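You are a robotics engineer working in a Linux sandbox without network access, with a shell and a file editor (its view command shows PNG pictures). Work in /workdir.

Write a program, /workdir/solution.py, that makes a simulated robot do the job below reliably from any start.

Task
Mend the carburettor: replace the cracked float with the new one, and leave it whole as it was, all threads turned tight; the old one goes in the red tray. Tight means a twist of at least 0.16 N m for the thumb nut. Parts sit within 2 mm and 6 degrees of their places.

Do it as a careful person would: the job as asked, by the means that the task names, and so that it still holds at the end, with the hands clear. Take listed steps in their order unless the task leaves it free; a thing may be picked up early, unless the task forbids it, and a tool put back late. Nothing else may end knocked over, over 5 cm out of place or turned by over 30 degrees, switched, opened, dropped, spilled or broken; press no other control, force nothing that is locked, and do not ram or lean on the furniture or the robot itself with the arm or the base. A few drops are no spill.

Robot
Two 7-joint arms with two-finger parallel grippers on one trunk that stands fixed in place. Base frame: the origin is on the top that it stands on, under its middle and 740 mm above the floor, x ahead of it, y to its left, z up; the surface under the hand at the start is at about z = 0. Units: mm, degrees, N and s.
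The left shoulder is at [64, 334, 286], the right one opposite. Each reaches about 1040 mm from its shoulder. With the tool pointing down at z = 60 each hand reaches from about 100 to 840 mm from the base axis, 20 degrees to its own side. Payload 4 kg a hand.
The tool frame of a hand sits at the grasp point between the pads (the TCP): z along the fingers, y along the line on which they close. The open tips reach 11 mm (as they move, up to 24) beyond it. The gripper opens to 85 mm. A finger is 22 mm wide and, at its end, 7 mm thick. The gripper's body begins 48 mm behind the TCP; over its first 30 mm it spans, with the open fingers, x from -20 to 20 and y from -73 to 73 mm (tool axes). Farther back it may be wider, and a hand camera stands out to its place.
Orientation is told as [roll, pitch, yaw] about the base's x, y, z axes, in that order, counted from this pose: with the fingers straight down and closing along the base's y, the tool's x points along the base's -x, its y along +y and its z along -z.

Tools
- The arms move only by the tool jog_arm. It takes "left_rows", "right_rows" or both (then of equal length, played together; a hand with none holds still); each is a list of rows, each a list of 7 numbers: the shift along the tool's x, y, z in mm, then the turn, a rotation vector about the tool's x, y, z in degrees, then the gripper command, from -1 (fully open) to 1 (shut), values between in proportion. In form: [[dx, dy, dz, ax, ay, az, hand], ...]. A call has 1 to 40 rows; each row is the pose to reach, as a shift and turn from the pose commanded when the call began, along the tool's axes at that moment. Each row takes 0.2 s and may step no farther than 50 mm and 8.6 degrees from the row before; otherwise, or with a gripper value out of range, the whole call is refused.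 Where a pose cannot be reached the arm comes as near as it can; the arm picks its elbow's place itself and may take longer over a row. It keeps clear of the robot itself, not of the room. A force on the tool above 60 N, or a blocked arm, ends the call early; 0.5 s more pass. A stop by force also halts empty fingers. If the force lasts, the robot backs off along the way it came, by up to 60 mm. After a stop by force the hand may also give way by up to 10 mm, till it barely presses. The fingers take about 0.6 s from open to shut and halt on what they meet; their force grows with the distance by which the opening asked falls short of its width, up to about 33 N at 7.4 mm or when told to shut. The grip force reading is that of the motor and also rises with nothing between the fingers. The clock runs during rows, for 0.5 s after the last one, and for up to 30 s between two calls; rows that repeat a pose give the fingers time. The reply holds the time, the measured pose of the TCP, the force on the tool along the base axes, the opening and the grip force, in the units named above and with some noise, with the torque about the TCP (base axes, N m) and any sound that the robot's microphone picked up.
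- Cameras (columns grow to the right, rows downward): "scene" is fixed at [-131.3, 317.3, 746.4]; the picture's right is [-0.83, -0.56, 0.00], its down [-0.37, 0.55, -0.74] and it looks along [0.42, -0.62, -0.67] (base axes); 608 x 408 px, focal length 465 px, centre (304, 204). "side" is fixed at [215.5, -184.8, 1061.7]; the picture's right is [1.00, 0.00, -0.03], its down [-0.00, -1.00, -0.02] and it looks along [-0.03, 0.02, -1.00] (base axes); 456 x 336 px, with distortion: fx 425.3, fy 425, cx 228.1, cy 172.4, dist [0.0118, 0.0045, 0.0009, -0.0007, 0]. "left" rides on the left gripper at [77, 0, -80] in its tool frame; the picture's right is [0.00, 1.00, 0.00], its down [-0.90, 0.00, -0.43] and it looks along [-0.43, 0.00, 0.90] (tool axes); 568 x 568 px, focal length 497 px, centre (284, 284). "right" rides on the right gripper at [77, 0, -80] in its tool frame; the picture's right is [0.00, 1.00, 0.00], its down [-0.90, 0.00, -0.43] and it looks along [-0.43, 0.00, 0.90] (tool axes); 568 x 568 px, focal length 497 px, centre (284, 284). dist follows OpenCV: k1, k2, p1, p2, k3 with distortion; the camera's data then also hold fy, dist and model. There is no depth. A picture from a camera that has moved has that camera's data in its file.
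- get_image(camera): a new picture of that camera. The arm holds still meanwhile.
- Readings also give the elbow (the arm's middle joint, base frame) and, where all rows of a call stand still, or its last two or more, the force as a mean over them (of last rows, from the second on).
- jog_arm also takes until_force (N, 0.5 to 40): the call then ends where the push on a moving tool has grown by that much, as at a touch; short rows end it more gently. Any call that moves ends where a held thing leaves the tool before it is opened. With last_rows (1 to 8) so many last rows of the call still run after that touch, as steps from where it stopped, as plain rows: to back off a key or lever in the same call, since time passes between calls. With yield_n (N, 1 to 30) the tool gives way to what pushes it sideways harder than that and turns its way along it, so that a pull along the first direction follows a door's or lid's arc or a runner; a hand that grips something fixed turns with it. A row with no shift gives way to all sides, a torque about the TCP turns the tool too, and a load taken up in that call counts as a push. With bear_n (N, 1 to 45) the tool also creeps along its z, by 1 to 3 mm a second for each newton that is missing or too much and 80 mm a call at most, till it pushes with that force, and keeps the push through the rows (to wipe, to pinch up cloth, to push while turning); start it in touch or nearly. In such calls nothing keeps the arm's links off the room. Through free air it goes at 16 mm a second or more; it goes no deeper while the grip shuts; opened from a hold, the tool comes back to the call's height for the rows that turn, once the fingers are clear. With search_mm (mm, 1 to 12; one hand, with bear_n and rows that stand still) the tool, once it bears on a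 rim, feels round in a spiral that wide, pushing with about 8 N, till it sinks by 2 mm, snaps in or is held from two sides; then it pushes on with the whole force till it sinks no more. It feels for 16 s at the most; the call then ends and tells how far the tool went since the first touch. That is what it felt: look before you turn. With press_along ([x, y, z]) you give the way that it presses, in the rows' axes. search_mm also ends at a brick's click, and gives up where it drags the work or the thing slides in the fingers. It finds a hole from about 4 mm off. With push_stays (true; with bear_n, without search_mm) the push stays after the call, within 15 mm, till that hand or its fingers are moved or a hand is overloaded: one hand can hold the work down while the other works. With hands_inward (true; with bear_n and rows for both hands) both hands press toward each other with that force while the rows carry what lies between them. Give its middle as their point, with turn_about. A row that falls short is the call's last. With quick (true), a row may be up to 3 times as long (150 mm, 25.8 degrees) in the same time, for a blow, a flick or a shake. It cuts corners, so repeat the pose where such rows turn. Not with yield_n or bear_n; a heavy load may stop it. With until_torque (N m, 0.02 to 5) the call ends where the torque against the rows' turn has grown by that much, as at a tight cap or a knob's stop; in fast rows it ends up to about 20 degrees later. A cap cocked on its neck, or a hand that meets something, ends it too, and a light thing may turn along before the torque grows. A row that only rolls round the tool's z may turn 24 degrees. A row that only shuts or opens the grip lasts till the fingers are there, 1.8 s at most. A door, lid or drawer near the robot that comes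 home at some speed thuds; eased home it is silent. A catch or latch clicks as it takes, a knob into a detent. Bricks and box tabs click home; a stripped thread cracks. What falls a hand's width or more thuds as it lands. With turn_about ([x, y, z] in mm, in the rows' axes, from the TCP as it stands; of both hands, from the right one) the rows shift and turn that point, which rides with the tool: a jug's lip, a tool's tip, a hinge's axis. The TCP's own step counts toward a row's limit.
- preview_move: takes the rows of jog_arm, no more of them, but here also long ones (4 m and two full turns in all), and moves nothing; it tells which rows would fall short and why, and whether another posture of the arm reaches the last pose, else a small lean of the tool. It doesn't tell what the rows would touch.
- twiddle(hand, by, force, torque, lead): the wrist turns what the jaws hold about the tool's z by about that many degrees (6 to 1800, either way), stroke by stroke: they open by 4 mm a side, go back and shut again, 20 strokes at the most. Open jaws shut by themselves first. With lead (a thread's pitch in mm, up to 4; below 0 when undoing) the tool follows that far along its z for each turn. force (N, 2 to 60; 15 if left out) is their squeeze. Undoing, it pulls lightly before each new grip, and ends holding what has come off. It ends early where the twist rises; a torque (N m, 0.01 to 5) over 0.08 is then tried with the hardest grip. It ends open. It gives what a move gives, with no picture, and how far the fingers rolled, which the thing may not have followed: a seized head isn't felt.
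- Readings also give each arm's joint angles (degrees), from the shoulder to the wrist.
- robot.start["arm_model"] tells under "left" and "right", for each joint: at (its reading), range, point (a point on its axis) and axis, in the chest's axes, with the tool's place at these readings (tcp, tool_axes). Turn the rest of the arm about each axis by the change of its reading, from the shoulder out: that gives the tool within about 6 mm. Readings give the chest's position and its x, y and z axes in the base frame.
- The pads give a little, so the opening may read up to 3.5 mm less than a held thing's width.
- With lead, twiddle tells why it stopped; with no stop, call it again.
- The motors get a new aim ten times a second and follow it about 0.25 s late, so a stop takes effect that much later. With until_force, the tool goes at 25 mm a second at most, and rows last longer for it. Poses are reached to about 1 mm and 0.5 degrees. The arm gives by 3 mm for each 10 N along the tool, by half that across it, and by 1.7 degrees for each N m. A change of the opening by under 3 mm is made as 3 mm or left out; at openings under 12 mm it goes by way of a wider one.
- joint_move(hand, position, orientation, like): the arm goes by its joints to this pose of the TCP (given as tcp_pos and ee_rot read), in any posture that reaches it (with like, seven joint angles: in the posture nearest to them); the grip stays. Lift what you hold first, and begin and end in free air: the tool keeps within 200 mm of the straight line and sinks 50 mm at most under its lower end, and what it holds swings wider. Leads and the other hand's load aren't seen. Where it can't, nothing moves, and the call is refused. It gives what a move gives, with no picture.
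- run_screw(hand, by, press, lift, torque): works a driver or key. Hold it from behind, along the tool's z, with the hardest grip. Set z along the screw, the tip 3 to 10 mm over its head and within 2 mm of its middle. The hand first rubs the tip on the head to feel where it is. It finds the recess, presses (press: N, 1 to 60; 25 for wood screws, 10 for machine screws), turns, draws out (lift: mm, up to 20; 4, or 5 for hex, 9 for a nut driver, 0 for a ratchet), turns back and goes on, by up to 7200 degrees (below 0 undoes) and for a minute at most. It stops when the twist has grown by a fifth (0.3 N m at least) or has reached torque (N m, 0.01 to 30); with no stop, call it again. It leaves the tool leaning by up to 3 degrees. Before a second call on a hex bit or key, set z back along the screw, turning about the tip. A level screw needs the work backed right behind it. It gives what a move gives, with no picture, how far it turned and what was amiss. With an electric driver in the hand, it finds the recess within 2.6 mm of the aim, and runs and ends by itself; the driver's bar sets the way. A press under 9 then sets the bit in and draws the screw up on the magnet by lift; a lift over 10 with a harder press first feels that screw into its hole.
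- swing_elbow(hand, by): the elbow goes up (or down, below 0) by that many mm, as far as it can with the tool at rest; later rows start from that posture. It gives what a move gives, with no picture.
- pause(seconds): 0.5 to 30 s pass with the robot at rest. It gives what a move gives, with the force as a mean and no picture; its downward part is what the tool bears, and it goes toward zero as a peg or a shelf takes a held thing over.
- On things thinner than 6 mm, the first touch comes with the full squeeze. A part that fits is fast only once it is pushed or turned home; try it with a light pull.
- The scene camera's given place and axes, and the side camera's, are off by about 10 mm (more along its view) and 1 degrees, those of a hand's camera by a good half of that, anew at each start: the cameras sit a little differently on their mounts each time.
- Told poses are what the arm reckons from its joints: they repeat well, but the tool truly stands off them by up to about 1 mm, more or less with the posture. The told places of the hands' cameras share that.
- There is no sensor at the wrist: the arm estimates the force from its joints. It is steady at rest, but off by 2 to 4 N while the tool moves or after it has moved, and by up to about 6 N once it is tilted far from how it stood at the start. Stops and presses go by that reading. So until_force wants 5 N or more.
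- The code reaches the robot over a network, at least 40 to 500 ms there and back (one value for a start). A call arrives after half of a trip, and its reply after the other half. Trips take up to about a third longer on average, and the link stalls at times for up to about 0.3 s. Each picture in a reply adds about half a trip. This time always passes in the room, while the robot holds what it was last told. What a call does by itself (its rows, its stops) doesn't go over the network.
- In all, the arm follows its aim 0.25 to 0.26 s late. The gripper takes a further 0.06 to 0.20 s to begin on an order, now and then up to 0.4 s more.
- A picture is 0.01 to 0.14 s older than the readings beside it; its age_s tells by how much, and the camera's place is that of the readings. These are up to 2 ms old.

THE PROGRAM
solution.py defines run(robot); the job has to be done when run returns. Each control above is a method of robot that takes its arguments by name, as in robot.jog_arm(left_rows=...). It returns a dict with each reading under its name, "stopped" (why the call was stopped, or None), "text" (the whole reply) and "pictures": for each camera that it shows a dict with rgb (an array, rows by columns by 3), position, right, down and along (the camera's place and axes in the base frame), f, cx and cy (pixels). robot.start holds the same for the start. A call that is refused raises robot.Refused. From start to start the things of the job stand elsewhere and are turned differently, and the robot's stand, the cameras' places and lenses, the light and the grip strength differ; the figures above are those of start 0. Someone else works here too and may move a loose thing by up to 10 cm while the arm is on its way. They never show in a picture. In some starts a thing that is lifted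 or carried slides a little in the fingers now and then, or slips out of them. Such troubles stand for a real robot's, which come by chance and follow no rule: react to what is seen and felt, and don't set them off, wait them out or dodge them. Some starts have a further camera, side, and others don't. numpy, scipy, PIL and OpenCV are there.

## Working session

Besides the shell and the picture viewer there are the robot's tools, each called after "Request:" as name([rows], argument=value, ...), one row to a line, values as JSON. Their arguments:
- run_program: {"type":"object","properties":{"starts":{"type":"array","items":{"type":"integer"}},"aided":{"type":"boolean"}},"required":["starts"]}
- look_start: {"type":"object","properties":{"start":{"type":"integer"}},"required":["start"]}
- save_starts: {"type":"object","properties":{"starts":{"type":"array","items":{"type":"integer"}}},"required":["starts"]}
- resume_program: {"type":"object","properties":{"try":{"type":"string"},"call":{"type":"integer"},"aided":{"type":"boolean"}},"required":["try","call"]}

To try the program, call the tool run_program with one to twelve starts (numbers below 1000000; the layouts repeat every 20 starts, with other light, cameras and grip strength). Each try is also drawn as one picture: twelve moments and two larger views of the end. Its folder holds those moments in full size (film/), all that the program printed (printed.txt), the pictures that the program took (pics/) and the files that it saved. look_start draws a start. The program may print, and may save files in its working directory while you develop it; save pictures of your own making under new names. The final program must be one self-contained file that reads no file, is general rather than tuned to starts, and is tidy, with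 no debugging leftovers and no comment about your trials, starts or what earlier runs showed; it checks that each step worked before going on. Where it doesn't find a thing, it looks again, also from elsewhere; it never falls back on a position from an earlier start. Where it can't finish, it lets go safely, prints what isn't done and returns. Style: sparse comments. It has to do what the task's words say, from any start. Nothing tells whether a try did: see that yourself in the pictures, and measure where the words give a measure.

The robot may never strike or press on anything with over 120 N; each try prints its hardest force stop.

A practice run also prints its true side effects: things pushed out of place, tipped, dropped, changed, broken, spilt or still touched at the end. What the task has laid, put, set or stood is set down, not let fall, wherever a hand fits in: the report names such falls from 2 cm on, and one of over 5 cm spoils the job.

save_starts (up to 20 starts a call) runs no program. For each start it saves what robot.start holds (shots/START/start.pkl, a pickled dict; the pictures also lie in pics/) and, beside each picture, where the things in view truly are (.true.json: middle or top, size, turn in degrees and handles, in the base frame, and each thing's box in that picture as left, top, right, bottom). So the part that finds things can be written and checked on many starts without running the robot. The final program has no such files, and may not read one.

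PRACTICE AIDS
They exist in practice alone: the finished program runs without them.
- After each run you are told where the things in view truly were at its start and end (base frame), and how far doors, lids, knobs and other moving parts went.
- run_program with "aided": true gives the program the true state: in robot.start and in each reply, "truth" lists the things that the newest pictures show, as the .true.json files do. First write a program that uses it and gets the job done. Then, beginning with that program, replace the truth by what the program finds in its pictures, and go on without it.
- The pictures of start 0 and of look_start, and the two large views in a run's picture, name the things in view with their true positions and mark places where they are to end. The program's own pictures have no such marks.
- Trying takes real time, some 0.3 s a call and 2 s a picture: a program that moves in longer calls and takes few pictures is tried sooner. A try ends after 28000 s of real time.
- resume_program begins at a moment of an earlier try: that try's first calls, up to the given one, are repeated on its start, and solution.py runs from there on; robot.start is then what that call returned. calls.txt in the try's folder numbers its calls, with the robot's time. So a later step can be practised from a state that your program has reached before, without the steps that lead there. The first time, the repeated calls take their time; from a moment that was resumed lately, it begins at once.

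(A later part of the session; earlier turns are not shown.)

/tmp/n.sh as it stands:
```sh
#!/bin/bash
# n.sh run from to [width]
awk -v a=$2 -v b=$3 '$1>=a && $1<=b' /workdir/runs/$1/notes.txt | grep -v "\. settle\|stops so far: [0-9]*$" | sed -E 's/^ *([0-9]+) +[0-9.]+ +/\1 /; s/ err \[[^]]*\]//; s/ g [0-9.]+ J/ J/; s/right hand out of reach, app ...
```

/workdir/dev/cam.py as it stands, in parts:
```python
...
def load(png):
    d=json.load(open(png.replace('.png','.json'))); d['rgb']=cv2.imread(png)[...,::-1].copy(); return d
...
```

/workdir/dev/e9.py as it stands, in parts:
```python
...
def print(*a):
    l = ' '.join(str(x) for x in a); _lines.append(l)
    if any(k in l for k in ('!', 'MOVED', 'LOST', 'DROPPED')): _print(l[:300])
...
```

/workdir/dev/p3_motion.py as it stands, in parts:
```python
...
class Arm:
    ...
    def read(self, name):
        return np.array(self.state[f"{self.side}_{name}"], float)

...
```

Request:
run_program(starts=[5,4,6,3], aided=true)

```text
start 5: the program ran to its end; ended at 1282 s after 446 calls; force stops 0; side effects: none; picture: runs/046_start5/film.png
truly, at the start (base frame, mm): new float middle [406.0, -89.0, 9.0], turned 109.0 degrees; float chamber cover middle [320.0, -200.0, 104.0], turned -90.0 degrees; thumb nut middle [320.0, -162.0, 127.0], turned -90.0 degrees; thumb nut middle [320.0, -238.0, 127.0], turned -90.0 degrees; red tray top [230.0, -383.0, 4.0], turned -107.0 degrees; leaflet middle [584.0, -317.0, 133.0], turned -96.0 degrees; red tray middle [230.0, -383.0, 14.0], turned -107.0 degrees
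truly, at the end (base frame, mm): new float middle [382.0, -77.0, 9.0], turned -17.0 degrees; float chamber cover middle [320.0, -200.0, 104.0], turned -90.0 degrees; thumb nut middle [278.0, -205.0, 15.0], turned -169.0 degrees; thumb nut middle [320.0, -238.0, 127.0], turned -90.0 degrees; red tray top [230.0, -383.0, 4.0], turned -106.0 degrees; leaflet middle [584.0, -317.0, 133.0], turned -96.0 degrees
265 758.2 ! jog_arm right hand out of reach, approached as far as the arm can: row 5 (row 5: joint 1 at its end (1 is at the shoulder); short by 15.0 
386 1133.2 ! jog_arm right hand out of reach, approached as far as the arm can: row 5 (row 5: joint 1 at its end (1 is at the shoulder); short by 1.0 
nut@117(51,11,20 t90) FAILED the fingers do not get round the first nut; float@378(?)+37; float@422(-76,124,9 t0)+16
The float is replaced and both nuts are tight.
calls 446 t 1281.5 cpu 90

start 4: the program ran to its end; ended at 1405 s after 654 calls; force stops 0; side effects: none; picture: runs/046_start4/film.png
truly, at the start (base frame, mm): new float middle [469.0, -89.0, 9.0], turned 24.0 degrees; float chamber cover middle [550.0, 20.0, 104.0], turned 0.0 degrees; thumb nut middle [512.0, 20.0, 127.0], turned 0.0 degrees; thumb nut middle [588.0, 20.0, 127.0], turned 0.0 degrees; red tray top [725.0, -98.0, 4.0], turned 6.0 degrees; leaflet middle [495.0, 299.0, 133.0], turned -9.0 degrees; red tray middle [725.0, -98.0, 14.0], turned 6.0 degrees
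truly, at the end (base frame, mm): 
166 340.8 ! jog_arm right hand out of reach, approached as far as the arm can: row 3 (row 3: joint 4 at its end (1 is at the shoulder); short by 11.0 
199 422.4 ! jog_arm right hand out of reach, approached as far as the arm can: row 1 (row 1: joint 4 at its end (1 is at the shoulder); short by 19.0 
291 628.8 ! jog_arm right hand out of reach, approached as far as the arm can: row 3 (row 3: joint 4 at its end (1 is at the shoulder); short by 14.0 
378 821.5 ! jog_arm right hand out of reach, approached as far as the arm can: row 1 (row 1: joint 4 at its end (1 is at the shoulder); short by 5.0 m
nut@135(-43,19,15 t180)+125; nut@273(-27,-31,15 t180) FAILED the fingers do not get round the first nut; float@523(-36,-109,9 t180)+22; float@553(38,-54,16 t156)+92
The float is replaced and both nuts are tight.
calls 654 t 1405.1 cpu 101

start 6: the program ran to its end; ended at 930 s after 401 calls; force stops 0; side effects: none; picture: runs/046_start6/film.png
truly, at the start (base frame, mm): new float middle [172.0, 201.0, 9.0], turned 154.0 degrees; float chamber cover middle [262.0, -21.0, 104.0], turned -45.0 degrees; thumb nut middle [235.0, 6.0, 127.0], turned -45.0 degrees; thumb nut middle [288.0, -48.0, 127.0], turned -45.0 degrees; red tray top [311.0, -193.0, 4.0], turned -72.0 degrees; leaflet middle [505.0, 194.0, 133.0], turned -26.0 degrees; red tray middle [311.0, -193.0, 14.0], turned -72.0 degrees
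truly, at the end (base frame, mm): new float middle [231.0, 105.0, 9.0], turned -121.0 degrees; float chamber cover middle [262.0, -21.0, 104.0], turned -46.0 degrees; thumb nut middle [234.0, -44.0, 15.0], turned 47.0 degrees; thumb nut middle [288.0, -48.0, 127.0], turned -46.0 degrees; red tray top [311.0, -193.0, 4.0], turned -72.0 degrees; leaflet middle [505.0, 194.0, 133.0], turned -26.0 degrees; red tray middle [311.0, -193.0, 14.0], turned -72.0 degrees
nut@119(3,35,15 t180) FAILED the first nut is not to be found; float@301(40,41,20 t10)+70; float@377(51,36,17 t0)+16
The float is replaced and both nuts are tight.
calls 401 t 929.4 cpu 50

start 3: the program ran to its end; ended at 1690 s after 696 calls; force stops 1, the hardest at 60 N; side effects: none; picture: runs/046_start3/film.png
truly, at the start (base frame, mm): new float middle [126.0, 51.0, 9.0], turned 130.0 degrees; float chamber cover middle [270.0, -100.0, 104.0], turned -90.0 degrees; thumb nut middle [270.0, -62.0, 127.0], turned -90.0 degrees; thumb nut middle [270.0, -138.0, 127.0], turned -90.0 degrees; red tray top [214.0, -349.0, 4.0], turned -113.0 degrees; leaflet middle [511.0, -204.0, 133.0], turned -90.0 degrees; red tray middle [214.0, -349.0, 14.0], turned -113.0 degrees
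truly, at the end (base frame, mm): new float middle [126.0, 51.0, 9.0], turned 130.0 degrees; baffle ring middle [335.0, -224.0, 5.0], turned -14.0 degrees; float chamber cover middle [320.0, 45.0, 20.0], turned -125.0 degrees; thumb nut middle [301.0, -94.0, 15.0], turned 36.0 degrees; thumb nut middle [231.0, 16.0, 7.0], turned -23.0 degrees; cracked float middle [270.0, -100.0, 93.0], turned -90.0 degrees; red tray top [214.0, -349.0, 4.0], turned -113.0 degrees; leaflet middle [511.0, -204.0, 133.0], turned -90.0 degrees; red tray middle [214.0, -349.0, 14.0], turned -113.0 degrees
555 1393.5 ! jog_arm stopped in row 1 (right hand): the force on the tool passed its limit at 60 N (the readings are from after the stop); the command
nut@123(-16,-31,15 t0) FAILED the fingers do not get round the first nut; ring@471(31,34,13 t180)+107; ring@584(86,71,5 t0)+15; ring@608(?)+80
The float is replaced and both nuts are tight.
calls 696 t 1689.6 cpu 103
```

```bash
cd /workdir; /tmp/n.sh 046_start5 115 365 200 | grep -v "travel\|straighten" | head -120
```

```text
117 CASE nut@117(51,11,20 t90)
117 < bring first nut put2 -> None 
117 > bring first nut put2
117 > take first nut
117 > find first nut
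123 . recognise [307.4 -145.3 8. ] F[307.8 -140. 19.2] t90 s0.80
126 . recognise [307.4 -145.3 8. ] F[307.1 -139.6 19.2] t90 s0.88
126 < find first nut -> None top [307.1 -139.6 19.2] tilt 90 line 84.74055424178897 true [308.0, -148.0, 20.0] yaw 175.0 tilt 90
126 > dislodge first nut True
127 > shove first nut S[52.4 13.5 35.4] d27 [32.3 -13.5 0. ] True
129 . feel 61.4 6 [-29.8 23.6 81.6] -> True at [298.7 -141.3 60.8] tw -77 w 0.0 F [0.2 0.7 0.4] J [91 36 38 134 13 20 -109]
131 . feel 34.0 6 -> False at [298.2 -140.5 53.9] tw -77 w 0.0 F [0.1 0.8 1.7] J [90 37 37 134 12 18 -109]
133 < shove first nut S[52.4 13.5 35.4] d27 [32.3 -13.5 0. ] True -> True 
134 > find first nut
140 . recognise [306.5 -144.9 8. ] F[308.3 -140.1 19.2] t90 s0.78
143 . recognise [306.5 -144.9 8. ] F[307.5 -139.9 19.2] t90 s0.86
143 < find first nut -> None top [307.5 -139.9 19.2] tilt 90 line 85.33386724252844 true [308.0, -148.0, 19.0] yaw 175.0 tilt 90
143 < dislodge first nut True -> None 
143 > dislodge first nut False
144 > shove first nut S[72.1 -2.5 14. ] d0 [-31.6 24.5 0. ] True
146 . feel 37.9 6 [-24.6 58.7 63.6] -> True at [315.9 -111.3 37.6] tw -108 w 0.0 F [0.5 0. 1.9] J [98 62 48 106 -7 54 -120]
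148 < shove first nut S[72.1 -2.5 14. ] d0 [-31.6 24.5 0. ] True -> True 
149 > find first nut
155 . recognise [287. -174. 8.] F[287.5 -177. 22. ] t0 s0.78
159 . recognise [287. -174. 8.] F[287. -176.3 22. ] t0 s0.75
159 < find first nut -> None top [287.5 -177. 22. ] tilt 0 line None true [288.0, -178.0, 15.0] yaw -174.0 tilt 0
159 < dislodge first nut False -> None 
159 > dislodge first nut True
160 > shove first nut S[21.9 32.3 27. ] d19 [-4.4 34.7 0. ] True
162 . feel 48.8 6 [13.6 69.6 55.4] -> True at [291.2 -158.3 48.6] tw -138 w 0.0 F [0.1 0.5 0.7] J [85 67 49 97 -15 77 -131]
165 . feel 29.8 6 -> False at [291. -157.9 45.7] tw -138 w 0.0 F [-1.9 1.4 4. ] J [85 67 49 97 -15 76 -131]
167 < shove first nut S[21.9 32.3 27. ] d19 [-4.4 34.7 0. ] True -> True 
168 > find first nut
174 . recognise [283.8 -176.3 8. ] F[285.7 -177. 22. ] t0 s0.80
178 . recognise [283.8 -176.3 8. ] F[285.1 -175.3 24.4] t2 s0.89
178 < find first nut -> None top [285.1 -175.3 24.4] tilt 2 line None true [286.0, -178.0, 15.0] yaw -173.0 tilt 0
178 < dislodge first nut True -> None 
178 > dislodge first nut False
179 > shove first nut S[46.8 24.8 16.4] d0 [-36.9 15.5 0. ] True
182 . feel 41.2 6 [-7.4 59.8 66.9] -> True at [293.6 -137.1 40.5] tw 57 w 0.0 F [-0.1 0.9 1.1] J [66 50 5 106 22 62 19]
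184 < shove first nut S[46.8 24.8 16.4] d0 [-36.9 15.5 0. ] True -> True 
185 > find first nut
191 . recognise [283.8 -187.4 8. ] F[280.2 -194.4 22. ] t0 s0.75
195 . recognise [283.8 -187.4 8. ] F[280. -196.7 19.2] t90 s0.35
199 . recognise [283.8 -187.4 8. ] F[278.4 -199.3 18.2] t2 s0.65
199 < find first nut -> None top [280.2 -194.4 22. ] tilt 0 line None true [282.0, -196.0, 15.0] yaw -167.0 tilt 0
199 < dislodge first nut False -> None 
199 > dislodge first nut True
200 > shove first nut S[4.5 39.5 27. ] d19 [13.5 32.3 0. ] True
200 < shove first nut S[4.5 39.5 27. ] d19 [13.5 32.3 0. ] True -> False 
200 > shove first nut S[29.5 36. 14. ] d0 [-39.6 5.4 0. ] True
202 . feel 39.9 6 [-34.8 28.5 77.9] -> True at [274.5 -162.5 39.4] tw 103 w 0.0 F [1.5 0.7 1.7] J [64 38 -7 137 65 36 6]
204 < shove first nut S[29.5 36. 14. ] d0 [-39.6 5.4 0. ] True -> True 
205 > find first nut
211 . recognise [284. -189.1 8. ] F[277.9 -194.6 23.9] t3 s0.71
215 . recognise [284. -189.1 8. ] F[280.4 -200.6 13.8] t32 s0.40
219 . recognise [284. -189.1 8. ] F[281.4 -195.8 22. ] t0 s0.76
219 < find first nut -> None top [281.3 -195.8 22. ] tilt 2 line None true [281.0, -198.0, 15.0] yaw -167.0 tilt 0
219 < dislodge first nut True -> None 
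219 > dislodge first nut False
220 > shove first nut S[28.4 34.9 14. ] d0 [-39.6 5.4 0. ] True
222 . feel 39.9 6 [-10.7 28.9 84.6] -> True at [282. -163.4 39.3] tw -107 w 0.0 F [0.2 0.7 0.4] J [75 37 27 130 3 27 -123]
224 < shove first nut S[28.4 34.9 14. ] d0 [-39.6 5.4 0. ] True -> True 
225 > find first nut
235 . recognise [281.2 -204.3 8. ] F[282.1 -200. 22.5] t47 s0.55
239 . recognise [281.2 -204.3 8. ] F[280.9 -200.4 22. ] t0 s0.67
243 . recognise [281.2 -204.3 8. ] F[280.9 -199.8 20.2] t2 s0.74
243 < find first nut -> None top [280.9 -200.4 22. ] tilt 0 line None true [281.0, -200.0, 15.0] yaw -169.0 tilt 0
243 < dislodge first nut False -> None 
243 > dislodge first nut True
244 > shove first nut S[-1.5 38.7 27. ] d19 [-4.4 34.7 0. ] True
244 < shove first nut S[-1.5 38.7 27. ] d19 [-4.4 34.7 0. ] True -> False 
244 > shove first nut S[-26.6 35.6 14. ] d0 [39.7 5. 0. ] True
247 . feel 35.8 6 [12.3 -69.8 55.4] -> True at [285.7 -243.7 36. ] tw 79 w 0.0 F [-1.3 -1. -0.6] J [-54 60 -32 131 -24 31 152]
249 < shove first nut S[-26.6 35.6 14. ] d0 [39.7 5. 0. ] True -> True 
250 > find first nut
260 . recognise [279.4 -204.3 8. ] F[283.3 -199.2 19.7] t52 s0.47
264 . recognise [279.4 -204.3 8. ] F[280.5 -199.2 21.6] t3 s0.67
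265 ! jog_arm row 5 (row 5: joint 1 at its end (1 is at the shoulder); short by 15.0 mm and 0.0 degrees)
271 . recognise [279.4 -204.3 8. ] F[280.4 -197.4 21.6] t3 s0.71
271 < find first nut -> None top [280.6 -200.4 22. ] tilt 0 line None true [281.0, -199.0, 15.0] yaw -168.0 tilt 0
271 < dislodge first nut True -> None 
271 > dislodge first nut False
272 > shove first nut S[-26.6 35.9 14. ] d0 [39.7 5. 0. ] True
277 . feel 35.8 6 [45.6 -54.3 55.4] -> False at [307.4 -254.5 48.7] tw 113 w 0.0 F [-1.9 -2.8 -2.4] J [-43 62 -41 111 3 57 133]
278 < shove first nut S[-26.6 35.9 14. ] d0 [39.7 5. 0. ] True -> True 
279 > find first nut
285 . recognise [351.7 -165.1 84. ] F[366.8 -155.9 126.4] t8 s-0.20
292 . recognise [281.2 -206.1 8. ] F[276.3 -198.8 22. ] t0 s0.50
296 . recognise [281.2 -206.1 8. ] F[280.8 -200.1 22. ] t0 s0.72
296 < find first nut -> None top [276.3 -198.8 22. ] tilt 0 line None true [281.0, -199.0, 15.0] yaw -168.0 tilt 0
296 < dislodge first nut False -> None 
296 > dislodge first nut True
297 > shove first nut S[0.1 43.4 27. ] d19 [-4.4 34.7 0. ] True
297 < shove first nut S[0.1 43.4 27. ] d19 [-4.4 34.7 0. ] True -> False 
297 > shove first nut S[23.4 33.6 14. ] d0 [-36.9 15.5 0. ] True
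302 . feel 40.0 6 [-10.2 29. 84.6] -> False at [282.6 -165.3 47.1] tw 73 w 0.0 F [-2.1 2.6 0. ] J [26 41 -40 129 57 51 -1]
303 < shove first nut S[23.4 33.6 14. ] d0 [-36.9 15.5 0. ] True -> True 
304 > find first nut
310 . recognise [275.4 -190.8 4. ] F[284.6 -200. 15.2] t90 s0.50
313 . recognise [275.4 -190.8 4. ] F[280.3 -202.8 15.2] t90 s0.61
317 . recognise [275.4 -190.8 4. ] F[280.5 -199.9 17.8] t24 s0.44
324 . recognise [279.4 -200.8 8. ] F[279.8 -197.8 22.5] t47 s0.49
327 . recognise [279.4 -200.8 8. ] F[279.8 -196.4 22.1] t3 s0.69
331 . recognise [279.4 -200.8 8. ] F[280.7 -200.1 22. ] t0 s0.69
331 < find first nut -> None top [280.9 -201.4 19.1] tilt 2 line None true [281.0, -199.0, 15.0] yaw -168.0 tilt 0
331 < dislodge first nut True -> None 
331 > dislodge first nut False
332 > shove first nut S[-6.1 13.7 11.1] d0 [5.4 39.6 0. ] True
332 < shove first nut S[-6.1 13.7 11.1] d0 [5.4 39.6 0. ] True -> False 
332 > shove first nut S[6.9 15.3 11.1] d0 [-15.1 37. 0. ] True
332 < shove first nut S[6.9 15.3 11.1] d0 [-15.1 37. 0. ] True -> False 
332 > shove first nut S[-12.5 15.4 11.1] d0 [15.5 36.9 0. ] True
332 < shove first nut S[-12.5 15.4 11.1] d0 [15.5 36.9 0. ] True -> False 
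332 > shove first nut S[12.6 18.6 11.1] d0 [-24.2 31.8 0. ] True
332 < shove first nut S[12.6 18.6 11.1] d0 [-24.2 31.8 0. ] True -> False 
332 > shove first nut S[-18.2 18.8 11.1] d0 [24.5 31.6 0. ] True
332 < shove first nut S[-18.2 18.8 11.1] d0 [24.5 31.6 0. ] True -> False 
332 > shove first nut S[17.3 23.3 11.1] d0 [-31.6 24.5 0. ] True
332 < shove first nut S[17.3 23.3 11.1] d0 [-31.6 24.5 0. ] True -> False 
```

```bash
cd /workdir; /tmp/n.sh 046_start6 117 290 200 | grep -v "straighten" | head -70; echo; /tmp/n.sh 046_start3 121 300 200 | grep -v "travel\|straighten" | head -70
```

```text
119 CASE nut@119(3,35,15 t180)
119 < bring first nut put2 -> None 
119 > bring first nut put2
119 > take first nut
119 > find first nut
120 . travel P[336.5 6.6 309.1] h51 l0 p0 -> True at [336.9 7.3 309.1] tw -0 w 32.4 F [-0.5 -0.7 -1.6] J [40 19 -14 84 5 78 -4]
123 . travel P[318.9 -86.2 152.8] h-48 l20 p-20 -> True at [318.4 -86.2 153.1] tw -92 w 32.4 F [-1.2 0.1 -1.6] J [29 22 3 116 -26 51 -56]
126 . travel P[282.3 -126.8 102.1] h-63 l40 p-40 -> True at [282.2 -126.5 102.1] tw -105 w 32.4 F [0.3 -0.6 -1.5] J [1 33 -4 131 -50 46 -23]
128 . recognise [240.7 -46.6 8. ] F[234.5 -45.4 8. ] t180 s0.64
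130 . travel P[225.1 -54.7 134.6] h207 l0 p0 -> True at [224.6 -54.6 134.9] tw 148 w 32.4 F [-0.3 -1.1 -0.7] J [29 22 -39 123 21 42 126]
132 . recognise [240.7 -46.6 8. ] F[233.2 -43.2 22.5] t47 s0.02
133 . travel P[295. -105.8 112.3] h132 l50 p50 -> True at [294.8 -105.6 111.9] tw 89 w 32.4 F [0.6 -0.5 -0.1] J [-14 46 -30 115 -26 53 141]
135 . recognise [240.7 -46.6 8. ] F[240.7 -36.2 16. ] t46 s0.09
136 . travel P[223. 54.6 152.8] h117 l20 p-20 -> True at [222.5 54.2 153.1] tw 50 w 32.4 F [-1.1 -0.8 -0.8] J [68 36 -13 91 21 71 27]
139 . travel P[211.5 -48.4 134.6] h210 l0 p0 -> True at [211.3 -48.7 134.2] tw 148 w 32.4 F [-0.5 0.4 -0.7] J [30 22 -40 123 21 42 126]
141 . recognise [226.7 -39.6 8. ] F[232.9 -47.8 22.5] t47 s0.18
143 . travel P[377.8 63.1 309.1] h51 l0 p0 -> True at [377.8 63.7 308.9] tw -0 w 32.4 F [0. -0.2 -1.3] J [43 28 -14 70 7 83 -5]
147 . travel P[267.3 291.8 302. ] h90 l45 p45 -> True at [267. 292.7 301.8] tw 18 w 32.4 F [-0.3 -1.4 -1.2] J [44 28 -28 92 -13 22 36]
151 . travel P[281.8 36.5 309.1] h59 l0 p0 -> True at [281.9 37. 308.6] tw -0 w 32.4 F [-2. -1.5 -1.3] J [45 18 -18 85 6 78 -5]
156 . travel P[639.2 -176.6 309.1] h-113 l0 p0 -> True at [639.2 -175.6 309.2] tw -128 w 32.4 F [-0.1 -1.2 -1.6] J [23 43 23 43 -15 96 -120]
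160 . travel P[380. -72.1 309.1] h39 l0 p0 -> True at [380.4 -71.7 308.8] tw -0 w 32.4 F [-0.1 -0.6 -1.3] J [30 15 -11 89 3 76 -3]
164 . travel P[386.6 -364.9 309.1] h14 l0 p0 -> True at [386.5 -364.5 309.8] tw 21 w 32.4 F [0.7 -1.3 -2.6] J [0 3 6 103 0 74 21]
168 . travel P[290.8 102.4 309.1] h62 l0 p0 -> True at [290.7 102.7 308.8] tw -0 w 32.4 F [-1.2 -1.3 -2.1] J [52 26 -17 73 8 82 -6]
171 . travel P[245.6 40.6 210.6] h63 l0 p0 -> True at [245.1 40.5 210.6] tw 0 w 32.4 F [-0.8 -0.2 -0.8] J [50 21 -18 100 8 60 -7]
173 . recognise [237.7 24.9 84. ] F[233.8 30. 129.7] t40 s-0.14
175 . travel P[516.2 225.9 326.8] h51 l30 p30 -> True at [516.6 226.2 326.1] tw -0 w 32.4 F [-0.2 -2.1 -1.2] J [45 38 -13 58 11 56 -6]
179 . travel P[334.7 -132.9 309.1] h36 l0 p0 -> True at [334.6 -132.9 308.9] tw -0 w 32.4 F [-0.6 -1.5 -0.3] J [25 6 -11 101 1 74 -1]
183 . travel P[625.5 -306.7 309.1] h67 l0 p0 -> True at [624.9 -306.1 309.4] tw 64 w 32.4 F [0.1 -0.8 -1.1] J [-1 37 -8 54 5 90 62]
187 . travel P[454.8 -125.1 309.1] h27 l0 p0 -> True at [454.6 -124.9 309.1] tw -0 w 32.4 F [0. -1.6 -1.4] J [24 19 -4 83 2 78 -1]
191 . travel P[621.5 -36.7 299.3] h-116 l5 p-5 -> True at [621.4 -35.3 299.2] tw -144 w 32.4 F [0.2 0. -1. ] J [34 46 23 40 -19 92 -136]
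195 . travel P[410.4 -191. 309.1] h22 l0 p0 -> True at [410.6 -190.7 309. ] tw -0 w 32.4 F [-1.9 -0.3 -1.1] J [22 10 0 95 0 75 0]
198 . travel P[307.4 -55.1 210.6] h48 l0 p0 -> True at [306.9 -54.5 210.4] tw 0 w 32.4 F [-0.3 -0.7 0.2] J [38 15 -12 108 4 57 -5]
200 . recognise [295.7 -68.1 84. ] F[296.7 -59.1 84. ] t180 s0.12
201 . travel P[283.8 -123.3 108.8] h-64 l35 p-35 -> True at [283.7 -123.2 108.9] tw -106 w 32.4 F [-0.2 -1.1 -0.7] J [17 28 10 132 -54 49 -24]
203 . recognise [247. -49. 8.] F[232.8 -42.5 6.7] t178 s0.69
205 . travel P[302.2 -111.6 109.5] h131 l52 p52 -> True at [302.6 -111. 110.1] tw 89 w 32.4 F [-0.1 0.6 -1.1] J [-23 52 -42 114 -16 51 131]
207 . recognise [247. -49. 8.] F[251.8 -58.8 20.7] t119 s0.08
208 . travel P[212.9 -65.9 131.4] h206 l10 p-10 -> True at [213. -65.6 132.1] tw 146 w 32.4 F [-0.1 -2. -1.2] J [30 17 -44 133 37 33 104]
210 . recognise [247. -49. 8.] F[236. -44.9 25.7] t30 s0.11
213 . travel P[356.2 168.6 309.1] h-35 l0 p0 -> True at [356.6 169.3 309.1] tw -95 w 32.4 F [0. -1.5 -3. ] J [59 40 0 49 0 92 -94]
217 . travel P[252.2 -50.9 309.1] h55 l0 p0 -> True at [252.3 -50.4 309.6] tw -0 w 32.4 F [-0.7 -1.2 -1.9] J [39 6 -18 100 2 74 -2]
221 . travel P[403.8 -626.2 309.1] h21 l0 p0 -> True at [404.1 -625.4 310.5] tw 62 w 32.4 F [-0.9 -0.1 -1.5] J [-30 20 16 81 -5 79 67]
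226 . travel P[294.5 160.8 309.1] h40 l0 p0 -> True at [295.1 161.8 309. ] tw -24 w 32.4 F [0.7 -1.4 -2.2] J [63 34 -3 60 2 87 -26]
230 . travel P[574.6 181.1 326.8] h45 l30 p30 -> True at [575.2 182.1 326.6] tw -0 w 32.4 F [1. -1.7 -0.8] J [43 38 -4 56 3 56 -2]
234 . travel P[469.8 86.9 309.1] h-34 l0 p0 -> True at [469.8 87.5 309.2] tw -79 w 32.4 F [-1.1 -1.6 -1.8] J [49 40 8 48 -5 92 -76]
238 . travel P[466.3 260.1 330. ] h55 l25 p25 -> True at [466.5 260.8 329.6] tw -0 w 32.4 F [-1.2 -1.5 -1.6] J [54 41 -4 48 3 66 -1]
242 . travel P[413.6 133.7 309.1] h-27 l0 p0 -> True at [413.1 134.3 309.4] tw -79 w 32.4 F [0.1 -0.2 -1.1] J [56 40 9 48 -5 92 -76]
245 . travel P[260.1 35.2 210.6] h61 l0 p0 -> True at [260.2 36.1 210.6] tw 0 w 32.4 F [-0.5 0.1 -0.7] J [52 21 -12 100 5 60 -5]
247 . recognise [251.7 19.9 84. ] F[258.2 24.4 95.6] t60 s-0.17
248 . travel P[274.5 39. 228.6] h60 l0 p0 -> True at [274.5 38.9 228.5] tw 0 w 32.4 F [0.6 -1.7 -1.3] J [51 21 -12 96 4 64 -4]
250 . recognise [265.7 23.9 102. ] F[278.1 32.1 125. ] t77 s-0.25
252 . travel P[627.1 143. 326.8] h40 l30 p30 -> True at [627.6 143.8 326.2] tw -0 w 32.4 F [-0.6 -1.8 -1.8] J [37 40 -6 52 5 58 -3]
256 . travel P[531.7 48.3 309.1] h-41 l0 p0 -> True at [531.6 48.7 309.3] tw -80 w 32.4 F [-1.5 -1.1 -2.5] J [41 44 6 41 -4 96 -78]
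260 . travel P[788.6 -225.5 326.8] h8 l30 p30 -> True at [788.4 -225.1 327.3] tw -0 w 32.4 F [-0.3 -1.2 -1.4] J [8 40 -1 53 1 57 0]
264 . travel P[299. 139.1 309.1] h-1 l0 p0 -> True at [298.8 139.6 309. ] tw -64 w 32.4 F [-2.5 -0.3 -1.3] J [62 31 -1 64 1 85 -64]
268 . travel P[473.3 284.9 326.8] h72 l30 p30 -> True at [473.8 285.5 326.1] tw 16 w 32.4 F [-0.1 -2. -0.8] J [45 43 -18 48 4 61 16]
272 . travel P[252.2 -50.9 309.1] h55 l0 p0 -> True at [252.1 -50.5 309.1] tw -0 w 32.4 F [-1.3 -0.2 -1.7] J [44 6 -12 100 1 74 -1]
276 . travel P[604.5 -445.9 309.1] h82 l0 p0 -> True at [604.3 -445.4 310.1] tw 94 w 32.4 F [1.1 -0.8 -1.5] J [-12 35 0 57 0 88 94]
280 . travel P[396.3 -369.4 309.1] h-7 l0 p0 -> True at [396.4 -369.2 310.2] tw -0 w 32.4 F [-1.3 -0.1 -1.6] J [4 4 12 101 -1 74 2]
283 x find first nut Trouble('the first nut is not to be found')
283 x take first nut Trouble('the first nut is not to be found')
283 x bring first nut put2 Trouble('the first nut is not to be found')
283 FAILED first nut the first nut is not to be found
283 > withdraw 
284 < withdraw -> None 
284 > bring new float put2
284 > take new float
287 . travel P[174.3 203.7 71. ] h78 l0 p0 -> True at [174.2 203.8 70.7] tw 0 w 58.4 F [0.2 0.1 -1.1] J [69 47 -16 82 14 52 -11]
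289 . measure new float 14 -> True top [172.2 200. 18. ] yaw 0.0 s0.98 true [172.0, 201.0, 9.0] yaw 154.0 tilt 0

123 CASE nut@123(-16,-31,15 t0)
123 < bring first nut put2 -> None 
123 > bring first nut put2
123 > take first nut
123 > find first nut
129 . recognise [305.9 -115.9 8. ] F[300.9 -115.3 22. ] t0 s0.80
133 . recognise [305.9 -115.9 8. ] F[301.3 -115.8 22. ] t0 s0.81
133 < find first nut -> None top [301.3 -115.8 22. ] tilt 0 line None true [301.0, -116.0, 15.0] yaw 33.0 tilt 0
133 > dislodge first nut True
134 > shove first nut S[-16. -31.6 27. ] d19 [4.3 -34.7 0. ] True
137 . feel 48.8 6 [31.7 -63.4 55.4] -> False at [313.6 -141.2 54.9] tw 80 w 0.0 F [1.1 -4.5 0. ] J [-46 77 -65 121 28 37 88]
138 < shove first nut S[-16. -31.6 27. ] d19 [4.3 -34.7 0. ] True -> True 
139 > find first nut
145 . recognise [306.1 -114.3 8. ] F[301. -115.4 22. ] t0 s0.81
145 < find first nut -> None top [301. -115.4 22. ] tilt 0 line None true [301.0, -116.0, 15.0] yaw 33.0 tilt 0
145 < dislodge first nut True -> None 
145 > dislodge first nut False
146 > shove first nut S[-40.7 -27.7 14. ] d0 [39.6 -5.6 0. ] True
149 . feel 39.6 6 [51.3 -5.8 73.7] -> True at [312.3 -142.1 39.3] tw 137 w 0.0 F [1. 0.3 -0.7] J [-18 80 -78 103 47 79 98]
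151 < shove first nut S[-40.7 -27.7 14. ] d0 [39.6 -5.6 0. ] True -> True 
152 > find first nut
158 . recognise [305.6 -110.1 8. ] F[300.9 -109.9 22. ] t0 s0.69
162 . recognise [305.6 -110.1 8. ] F[301.4 -110.4 22. ] t0 s0.73
162 < find first nut -> None top [300.9 -109.9 22. ] tilt 0 line None true [301.0, -110.0, 15.0] yaw 33.0 tilt 0
162 < dislodge first nut False -> None 
162 > dislodge first nut True
163 > shove first nut S[-10.1 -31.1 27. ] d19 [-4.9 -34.7 0. ] True
163 < shove first nut S[-10.1 -31.1 27. ] d19 [-4.9 -34.7 0. ] True -> False 
163 > shove first nut S[-35.1 -27.6 14. ] d0 [39.6 -5.6 0. ] True
165 . feel 39.2 6 [47. -33.7 68.9] -> True at [309.8 -144.1 39.2] tw 108 w 0.0 F [1.9 -1.5 0.3] J [-32 80 -75 111 44 62 84]
167 < shove first nut S[-35.1 -27.6 14. ] d0 [39.6 -5.6 0. ] True -> True 
168 > find first nut
174 . recognise [307.3 -102.9 8. ] F[300.9 -101.1 22. ] t0 s0.35
177 . recognise [307.3 -102.9 8. ] F[300.5 -101.2 22. ] t0 s0.77
180 . recognise [307.3 -102.9 8. ] F[300.9 -101.5 22. ] t0 s0.84
180 < find first nut -> None top [300.9 -101.5 22. ] tilt 0 line None true [301.0, -101.0, 15.0] yaw 35.0 tilt 0
180 < dislodge first nut True -> None 
180 > dislodge first nut False
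181 > shove first nut S[-26.8 -27.6 14. ] d0 [39.6 -5.6 0. ] True
184 . feel 39.6 6 [42.6 -29.2 73.7] -> False at [310.9 -135.4 43.1] tw -72 w 0.0 F [1.3 -0.7 2.3] J [-12 52 -38 113 2 45 -55]
186 < shove first nut S[-26.8 -27.6 14. ] d0 [39.6 -5.6 0. ] True -> True 
187 > find first nut
194 . recognise [306.7 -99.5 8. ] F[299.1 -100.5 32.5] t30 s0.29
197 . recognise [317.7 -53.8 102. ] F[314.5 -44. 117.8] t64 s-0.28
200 . recognise [292.2 -55.8 84. ] F[296.6 -54.1 94.1] t42 s-0.11
206 . recognise [301.2 -101.6 8. ] F[301.1 -101.2 22. ] t0 s0.69
209 . recognise [301.2 -101.6 8. ] F[301.3 -100.1 21.8] t2 s0.73
209 < find first nut -> None top [301.3 -100.1 21.8] tilt 2 line None true [301.0, -101.0, 15.0] yaw 35.0 tilt 0
209 < dislodge first nut False -> None 
209 > dislodge first nut True
210 > shove first nut S[-0.4 -31.4 26.8] d19 [-4.9 -34.7 0. ] True
210 < shove first nut S[-0.4 -31.4 26.8] d19 [-4.9 -34.7 0. ] True -> False 
210 > shove first nut S[-25.4 -27.8 13.8] d0 [39.6 -5.6 0. ] True
214 . feel 38.6 6 [26.2 -54.2 66.9] -> False at [305.8 -139.5 40.1] tw -102 w 0.0 F [2.1 -1.3 -0.2] J [-27 54 -38 127 -20 25 -48]
216 < shove first nut S[-25.4 -27.8 13.8] d0 [39.6 -5.6 0. ] True -> True 
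217 > find first nut
223 . recognise [305.4 -101. 8. ] F[296.4 -101.3 15.4] t59 s0.26
226 . recognise [299.7 -61.8 84. ] F[302.7 -53.3 99.6] t46 s-0.32
229 . recognise [303.7 -55.8 102. ] F[310.5 -43.8 120.3] t60 s-0.25
235 . recognise [301.2 -99.8 8. ] F[301.2 -100.7 22. ] t0 s0.86
235 < find first nut -> None top [301.2 -100.7 22. ] tilt 0 line None true [301.0, -101.0, 15.0] yaw 35.0 tilt 0
235 < dislodge first nut True -> None 
235 > dislodge first nut False
236 > shove first nut S[-26. -27.9 14. ] d0 [39.6 -5.6 0. ] True
239 . feel 40.0 6 [16.5 -34.3 81.6] -> False at [303.6 -136.3 44.2] tw 77 w 0.0 F [0.2 -0.7 0.7] J [-30 62 -69 131 62 35 36]
241 < shove first nut S[-26. -27.9 14. ] d0 [39.6 -5.6 0. ] True -> True 
242 > find first nut
248 . recognise [309.2 -97.7 8. ] F[295.6 -101. 13.7] t62 s0.31
251 . recognise [297.7 -57.8 84. ] F[301.2 -51.5 104.3] t44 s-0.20
254 . recognise [309.7 -55.8 120. ] F[323.6 -38.5 159.8] t4 s-0.29
```

```bash
cd /workdir; python - <<'EOF'
import glob,re,pickle,numpy as np,os
from scipy.spatial.transform import Rotation
tot=0;rows=[]
for r in sorted(glob.glob('runs/0*')):
    f=r+'/notes.txt'
    if not os.path.exists(f) or not os.path.exists(r+'/log.pkl'): continue
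    L=open(f).read().split('\n')
    if any('CASE' in l for l in L): continue
    try: D=pickle.load(open(r+'/log.pkl','rb'))
    except Exception: continue
    cal=D.get('cal')
    if not cal or 'carb' not in cal: continue
    tot+=1; c=cal['carb']; A=Rotation.from_euler('z',c[1],degrees=True).as_matrix()
    inj=False;pend=None
    for l in L:
        if 'INJECT' in l: inj=True
        if 'Slipped' in l and pend is None: pend=inj; inj=False
        m=re.search(r'[<x] find (\D+?) (-> None top \[([^\]]*)\] tilt (\d+)|Trouble)',l)
        if m and pend is not None:
            if m[3]:
                p=(np.array(m[3].split(),float)-c[0])@A; rows.append((r[5:],pend,m[1],np.round(p).astype(int).tolist(),m[4]))
            else: rows.append((r[5:],pend,m[1],None,None))
            pend=None
print(tot,len(rows))
for inj in (False,True):
    R=[x for x in rows if x[1]==inj]; print('inj',inj,len(R))
    for x in R:
        if not inj or x[3] is None or (abs(x[3][0])<72 and abs(x[3][1])<60): print('  ',x)
EOF
/tmp/n.sh 046_start3 540 560 220
```

```text
118 101
inj False 15
   ('030_start102', False, 'first nut', None, None)
   ('030_start104', False, 'second nut', [-38, 0, 140], '2')
   ('030_start104', False, 'second nut', [-76, 134, 0], '180')
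   ('030_start104', False, 'cover', [-1, 0, 120], '0')
   ('030_start104', False, 'new float', [-2, -79, 18], '0')
   ('030_start104', False, 'second nut', [-145, 45, 0], '180')
   ('036_start119', False, 'second nut', [-125, 23, 14], '0')
   ('036_start130', False, 'cover', [-103, -69, 28], '90')
   ('038_start141', False, 'cover', [161, -97, 4], '180')
   ('038_start142', False, 'cover', [58, 173, 4], '180')
   ('038_start146', False, 'second nut', [106, -44, 14], '0')
   ('039_start147', False, 'cover', [205, -81, 36], '0')
   ('039_start148', False, 'second nut', [-76, -60, 14], '0')
   ('039_start154', False, 'second nut', [18, -130, 0], '180')
   ('043_start160', False, 'cracked float', [290, 80, 18], '0')
inj True 86
   ('036_start112', True, 'cover', None, None)
   ('036_start117', True, 'cracked float', [0, 0, 102], '0')
   ('038_start140', True, 'cover', [0, 0, 120], '0')
   ('038_start140', True, 'cover', [0, 0, 120], '0')
   ('038_start140', True, 'cover', [-1, 1, 120], '0')
   ('038_start142', True, 'cover', [0, 1, 120], '0')
   ('038_start143', True, 'cover', [1, 0, 120], '0')
   ('038_start144', True, 'cover', None, None)
   ('038_start149', True, 'cover', [0, 0, 120], '0')
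   ('038_start151', True, 'cover', [0, -1, 121], '1')
   ('043_start163', True, 'new float', [0, 0, 102], '0')
   ('043_start179', True, 'cover', [1, 0, 120], '0')
   ('043_start194', True, 'baffle ring', [-14, -49, 14], '90')
540 < shove baffle ring S[14.4 55.6 25.9] d24 [-4.3 34.7 0. ] True -> True 
541 > find baffle ring
542 . travel P[263.4 -14.4 309.1] h57 l0 p0 -> True at [264.2 -15.3 308.9] tw 0 w 40.0 F [0.3 0.7 -0.5] J [109 16 67 97 -15 77 18]
545 . travel P[190.1 -80.9 124. ] h164 l0 p0 -> True at [190.7 -80.5 124. ] tw 102 w 40.0 F [0.7 0.4 1.4] J [103 18 51 133 -24 38 130]
547 . recognise [206.9 -85.5 0. ] F[208. -86. 14.5] t36 s0.88
547 < find baffle ring -> None top [208. -86. 14.5] tilt 36 line 158.8174920236532 true [211.0, -87.0, 9.0] yaw -122.0 tilt 161
547 < dislodge baffle ring True -> None 
548 . travel P[206.1 -85.3 115.8] h159 l15 p-15 -> True at [207. -85.2 115.7] tw 100 w 40.0 F [0.6 1.5 1.1] J [122 26 62 134 -15 32 109]
550 . feel 25.8 10 -> True at [207.6 -83.6 28.6] tw 100 w 40.4 F [2. 0.5 9.4] J [102 37 36 138 -31 12 118]
555 ! jog_arm stopped in row 1 (right hand): the force on the tool passed its limit at 60 N (the readings are from after the stop); the commanded pose is now the measured one
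556 . shut kind -> False at [203. -82.1 26.6] tw 99 w 40.0 F [-0.4 -0.2 2.7] J [102 37 35 140 -32 9 117]
556 < take baffle ring -> False 
556 > take baffle ring
556 > find baffle ring
557 . travel P[206.2 -70.1 123.4] h103 l0 p0 -> True at [206.8 -69.7 123. ] tw 43 w 40.0 F [0.4 -0.1 -0.6] J [111 27 68 130 -37 45 86]
559 . recognise [210.4 -87. -0.7] F[219.9 -77.1 15.8] t80 s-0.01
560 . travel P[269.9 -0.1 309.1] h58 l0 p0 -> True at [270.2 -0.1 308.6] tw 0 w 40.0 F [1.1 0.5 0.3] J [113 30 87 94 -30 85 34]
```

```bash
cd /workdir; /tmp/n.sh 046_start4 133 400 200 | grep -v "travel\|straighten\|recognise\|> find\|< shove.*True *$\|dislodge" | head -70
```

```text
135 CASE nut@135(-43,19,15 t180)
135 < bring first nut put2 -> None 
135 > bring first nut put2
135 > take first nut
145 < find first nut -> None top [593. 3. 22.] tilt 0 line None true [593.0, 2.0, 15.0] yaw -109.0 tilt 180
146 > shove first nut S[-43.5 18. 27. ] d19 [-28. -20.9 0. ] True
148 . feel 52.9 6 [13.1 -43. 77.9] -> True at [596.1 -7.8 52.9] tw 76 w 0.0 F [-0.5 -0.6 -1.1] J [-2 65 -41 69 9 52 83]
150 . feel 33.9 6 -> False at [596.8 -7.8 47.1] tw 76 w 0.0 F [1.2 -1.1 -0.4] J [-2 66 -41 69 9 52 83]
160 < find first nut -> None top [599.9 7.1 14.8] tilt 173 line None true [599.0, 8.0, 15.0] yaw -107.0 tilt 180
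161 > shove first nut S[-35.2 34.5 19.5] d0 [-24.8 -31.4 0. ] True
164 . feel 45.5 6 [26.9 -14.9 84.6] -> True at [591.4 -16.6 44.7] tw 121 w 0.0 F [-1.3 -1. -0.8] J [8 74 -50 45 30 83 112]
166 ! jog_arm row 3 (row 3: joint 4 at its end (1 is at the shoulder); short by 11.0 mm and 0.0 degrees)
177 < find first nut -> None top [608.4 22. 15.1] tilt 174 line None true [606.0, 21.0, 15.0] yaw -104.0 tilt 180
180 . feel 41.9 10 -> True at [612.5 21.8 42.1] tw -30 w 32.0 F [-0.9 -0.3 0.8] J [24 74 -29 32 23 86 -36]
185 . shut kind -> False at [612.7 22. 42. ] tw -30 w 32.3 F [-0.3 -0.3 -0.1] J [24 74 -29 32 23 87 -36]
185 < take first nut -> False 
185 > take first nut
191 < find first nut -> None top [606. 20.1 13.6] tilt 175 line None true [606.0, 21.0, 15.0] yaw -108.0 tilt 180
192 > shove first nut S[-56.9 1.5 33.7] d21 [-34.8 -4.1 0. ] True
195 . feel 55.4 6 [38.2 -59.7 55.4] -> True at [616.6 4. 55.2] tw 92 w 0.0 F [-0.6 0.4 0.3] J [-2 90 -71 34 22 86 100]
197 . feel 34.3 6 -> False at [617.6 3.7 42.2] tw 92 w 0.0 F [-0.1 0.1 0. ] J [-2 91 -70 33 21 86 101]
199 ! jog_arm row 1 (row 1: joint 4 at its end (1 is at the shoulder); short by 19.0 mm and 0.0 degrees)
210 < find first nut -> None top [605.6 22.5 10.3] tilt 177 line None true [606.0, 22.0, 15.0] yaw -107.0 tilt 180
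211 > shove first nut S[-41.2 -21.4 15.7] d0 [-23.9 32. 0. ] True
214 . feel 41.0 6 [12.8 9. 88.6] -> True at [594.7 45.1 43. ] tw 0 w 0.0 F [-0.1 -2.5 3.9] J [27 76 -42 30 39 91 -11]
226 < find first nut -> None top [621.1 0.9 7.1] tilt 158 line 173.89918644250054 true [623.0, 0.0, 11.0] yaw -108.0 tilt 156
227 > shove first nut S[-74.2 20.5 29.3] d26 [-34.6 5. 0. ] False
229 . feel 54.7 6 [0. 0. 56.3] -> True at [627.7 -0. 54.5] tw -45 w 0.0 F [-0.2 -2.2 0.7] J [18 72 -36 36 27 84 -52]
231 . feel 28.2 6 -> False at [628.6 0. 43.6] tw -45 w 0.0 F [0.9 -0.5 1.2] J [18 73 -35 36 26 83 -52]
240 < find first nut -> None top [624.6 -0.8 14.9] tilt 159 line -178.90389924259816 true [623.0, 0.0, 11.0] yaw -109.0 tilt 156
243 . feel 38.7 10 -> True at [630. -0.8 38. ] tw -29 w 32.0 F [-0.2 -0.9 1.1] J [21 75 -34 31 27 87 -36]
249 . shut kind -> False at [630.4 -1.2 38.6] tw -29 w 32.3 F [0. -1.2 0.7] J [21 75 -34 31 27 87 -36]
249 < take first nut -> False 
249 > take first nut
252 < find first nut -> None top [626.4 -1.1 18.1] tilt 23 line -0.779336616226621 true [624.0, -2.0, 11.0] yaw -109.0 tilt 157
255 . feel 30.6 10 -> True at [626.9 -1.8 30.1] tw -31 w 32.3 F [-0.2 -2.3 0.5] J [20 75 -35 33 28 85 -38]
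260 . shut kind -> True at [626.7 -1.7 30.9] tw -31 w 22.7 F [-0.9 -2.8 1.6] J [20 75 -34 34 28 85 -39]
260 < take first nut -> True 
262 . feel 99.7 10 -> True at [501.9 67.4 99.5] tw -91 w 22.7 F [0. -1.2 0.6] J [60 62 -5 60 46 83 -129]
269 . feel 38.2 6 [-33.5 47.2 68.9] -> True at [603. 74. 38.1] tw -91 w 0.0 F [-1.6 -1.1 -1.5] J [52 78 -2 30 40 87 -115]
273 CASE nut@273(-27,-31,15 t180)
273 < bring first nut put2 -> None 
273 > bring first nut put2
273 > take first nut
282 < find first nut -> None top [576.6 52.9 11. ] tilt 176 line None true [577.0, 52.0, 15.0] yaw -112.0 tilt 180
283 > shove first nut S[-27.5 -32.4 30.8] d21 [13. -32.5 0. ] True
289 . feel 56.1 6 [9.7 12.2 88.6] -> False at [581.1 57.4 59.5] tw 15 w 0.0 F [3.9 1.1 -1.9] J [30 72 -33 34 33 89 3]
291 ! jog_arm row 3 (row 3: joint 4 at its end (1 is at the shoulder); short by 14.0 mm and 0.0 degrees)
301 < find first nut -> None top [576.7 53.3 11.4] tilt 176 line None true [577.0, 52.0, 15.0] yaw -112.0 tilt 180
302 > shove first nut S[-47.5 -17.2 16.6] d0 [31.4 -24.8 0. ] True
305 . feel 41.9 6 [6.7 14.1 88.6] -> True at [598.3 40.7 41.2] tw -150 w 0.0 F [-0.6 0.6 1.9] J [37 70 0 35 4 84 -153]
321 < find first nut -> None top [576.1 52.8 8. ] tilt 180 line None true [576.0, 52.0, 15.0] yaw -112.0 tilt 180
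322 > shove first nut S[-26.8 -31.8 27. ] d19 [13. -32.5 0. ] True
331 . feel 52.7 6 [3.4 23. 86.9] -> False at [579.8 65.4 66.3] tw 44 w 0.0 F [3.8 -0.4 -0.5] J [36 72 -24 29 30 92 34]
348 < find first nut -> None top [576.1 53.3 10.4] tilt 176 line None true [576.0, 52.0, 15.0] yaw -112.0 tilt 180
349 > shove first nut S[-46.9 -17.1 15.7] d0 [31.4 -24.8 0. ] True
353 . feel 37.5 6 [40.1 -58.5 55.4] -> True at [606.4 24.8 39.2] tw 92 w 0.0 F [-0.5 -1.5 0.4] J [2 88 -53 32 3 85 108]
375 < find first nut -> None top [576.3 53.1 10.6] tilt 176 line None true [576.0, 52.0, 15.0] yaw -112.0 tilt 180
376 > shove first nut S[-27.2 -32.5 30.2] d20 [13. -32.5 0. ] True
378 ! jog_arm row 1 (row 1: joint 4 at its end (1 is at the shoulder); short by 5.0 mm and 0.0 degrees)
381 . feel 56.2 6 [-3.5 30.6 84.6] -> False at [574.6 67.6 76.7] tw -121 w 0.0 F [1.5 -1.1 -0.8] J [59 81 85 31 -62 102 -109]
392 < find first nut -> None top [576.3 54.1 11.2] tilt 176 line None true [576.0, 52.0, 15.0] yaw -112.0 tilt 180
393 > shove first nut S[-47.1 -17.9 16.4] d0 [31.4 -24.8 0. ] True
395 . feel 41.8 6 [14.7 5.2 88.6] -> True at [600. 39.9 43.4] tw -15 w 0.0 F [0.9 0.4 1.9] J [46 78 64 33 -61 97 2]
```

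```bash
cd /workdir; python - <<'EOF'
import glob,re,pickle,numpy as np,os
for r in sorted(glob.glob('runs/0[34]*')):
    f=r+'/notes.txt'
    if not os.path.exists(f): continue
    L=open(f).read().split('\n'); last={}; cur=None; out=[]
    for l in L:
        m=re.search(r'> dislodge (\D+?)( True| False)?$',l)
        if m: cur=dict(name=m[1],mode=m[2],before=last.get(m[1]),feels=[])
        m=re.search(r'\. feel \S+ 6 .*?-> (\w+)',l)
        if m and cur: cur['feels'].append(m[1][0])
        m=re.search(r'< find (\D+?) -> None top \[([^\]]*)\] tilt (\d+)',l)
        if m:
            p=np.array(m[2].split(),float)
            if cur and cur['before'] is not None: out.append(f"{m[1].split()[-1]}{'^' if cur['mode']==' True' else '>'}{''.join(cur['feels'])}:{np.linalg.norm((p-cur['before'])[:2]):.0f}")
            cur=None; last[m[1]]=p
    if out: print(r[5:],' '.join(out))
EOF
```

```text
031_start82 float^F:10
032_start72 cover^F:37
033_start78 float^:1 float>:0 float^:0
036_start113 cover^F:23 float^T:6
036_start131 nut^F:2 nut>T:46
036_start134 cover^:49
038_start140 cover^F:23
038_start141 cover^F:1 cover>T:12 cover^F:1 cover>T:58 cover^F:1 cover>T:27
038_start143 cover^F:30
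038_start149 cover^F:1 cover>T:1 cover^F:0 cover>T:7
043_start214 float^F:0 float>T:42
045_start3 nut^TF:1 nut>T:41 nut^:0 nut>:0 nut^:0 nut>:1 nut^:1 nut>:0 nut^:1 nut>:1 nut^:0 nut>:1 ring^TF:7 ring>T:28 ring^F:1 ring>T:2 ring^F:0
045_start5 nut^TF:4 nut^F:0 nut>:2 nut^:1 nut>:0 nut^:1 nut>:1 nut^:0 nut>:1 nut^F:3 float>F:183
045_start6 nut^TF:1 nut>T:2 nut^TF:1 nut>F:2 nut^TF:2 nut>F:0 nut^TF:6 nut>F:1 nut^F:2 nut>F:1
046_start3 nut^F:0 nut>T:6 nut^T:8 nut>F:1 nut^F:1 nut>F:0 nut^F:0 nut>F:0 nut^F:0 nut>T:8 ring^TF:5 ring>T:21 ring^TF:2 ring>TF:1 ring^TF:4
046_start4 nut^TF:8 nut>T:17 nut^TF:2 nut>T:27 nut^TF:4 nut^F:0 nut>T:1 nut^F:0 nut>T:0 nut^F:1 nut>T:0 nut^F:0 nut>T:0 nut^F:0 nut>F:0 float^TF:1 float>F:2 float^TF:6 float>T:43
046_start5 nut^TF:0 nut>T:42 nut^TF:3 nut>T:20 nut^T:2 nut>T:5 nut^T:0 nut>F:5 nut^F:5 nut>T:5
046_start6 float^TF:1 float>T:13 float^TF:3 float>T:27
```

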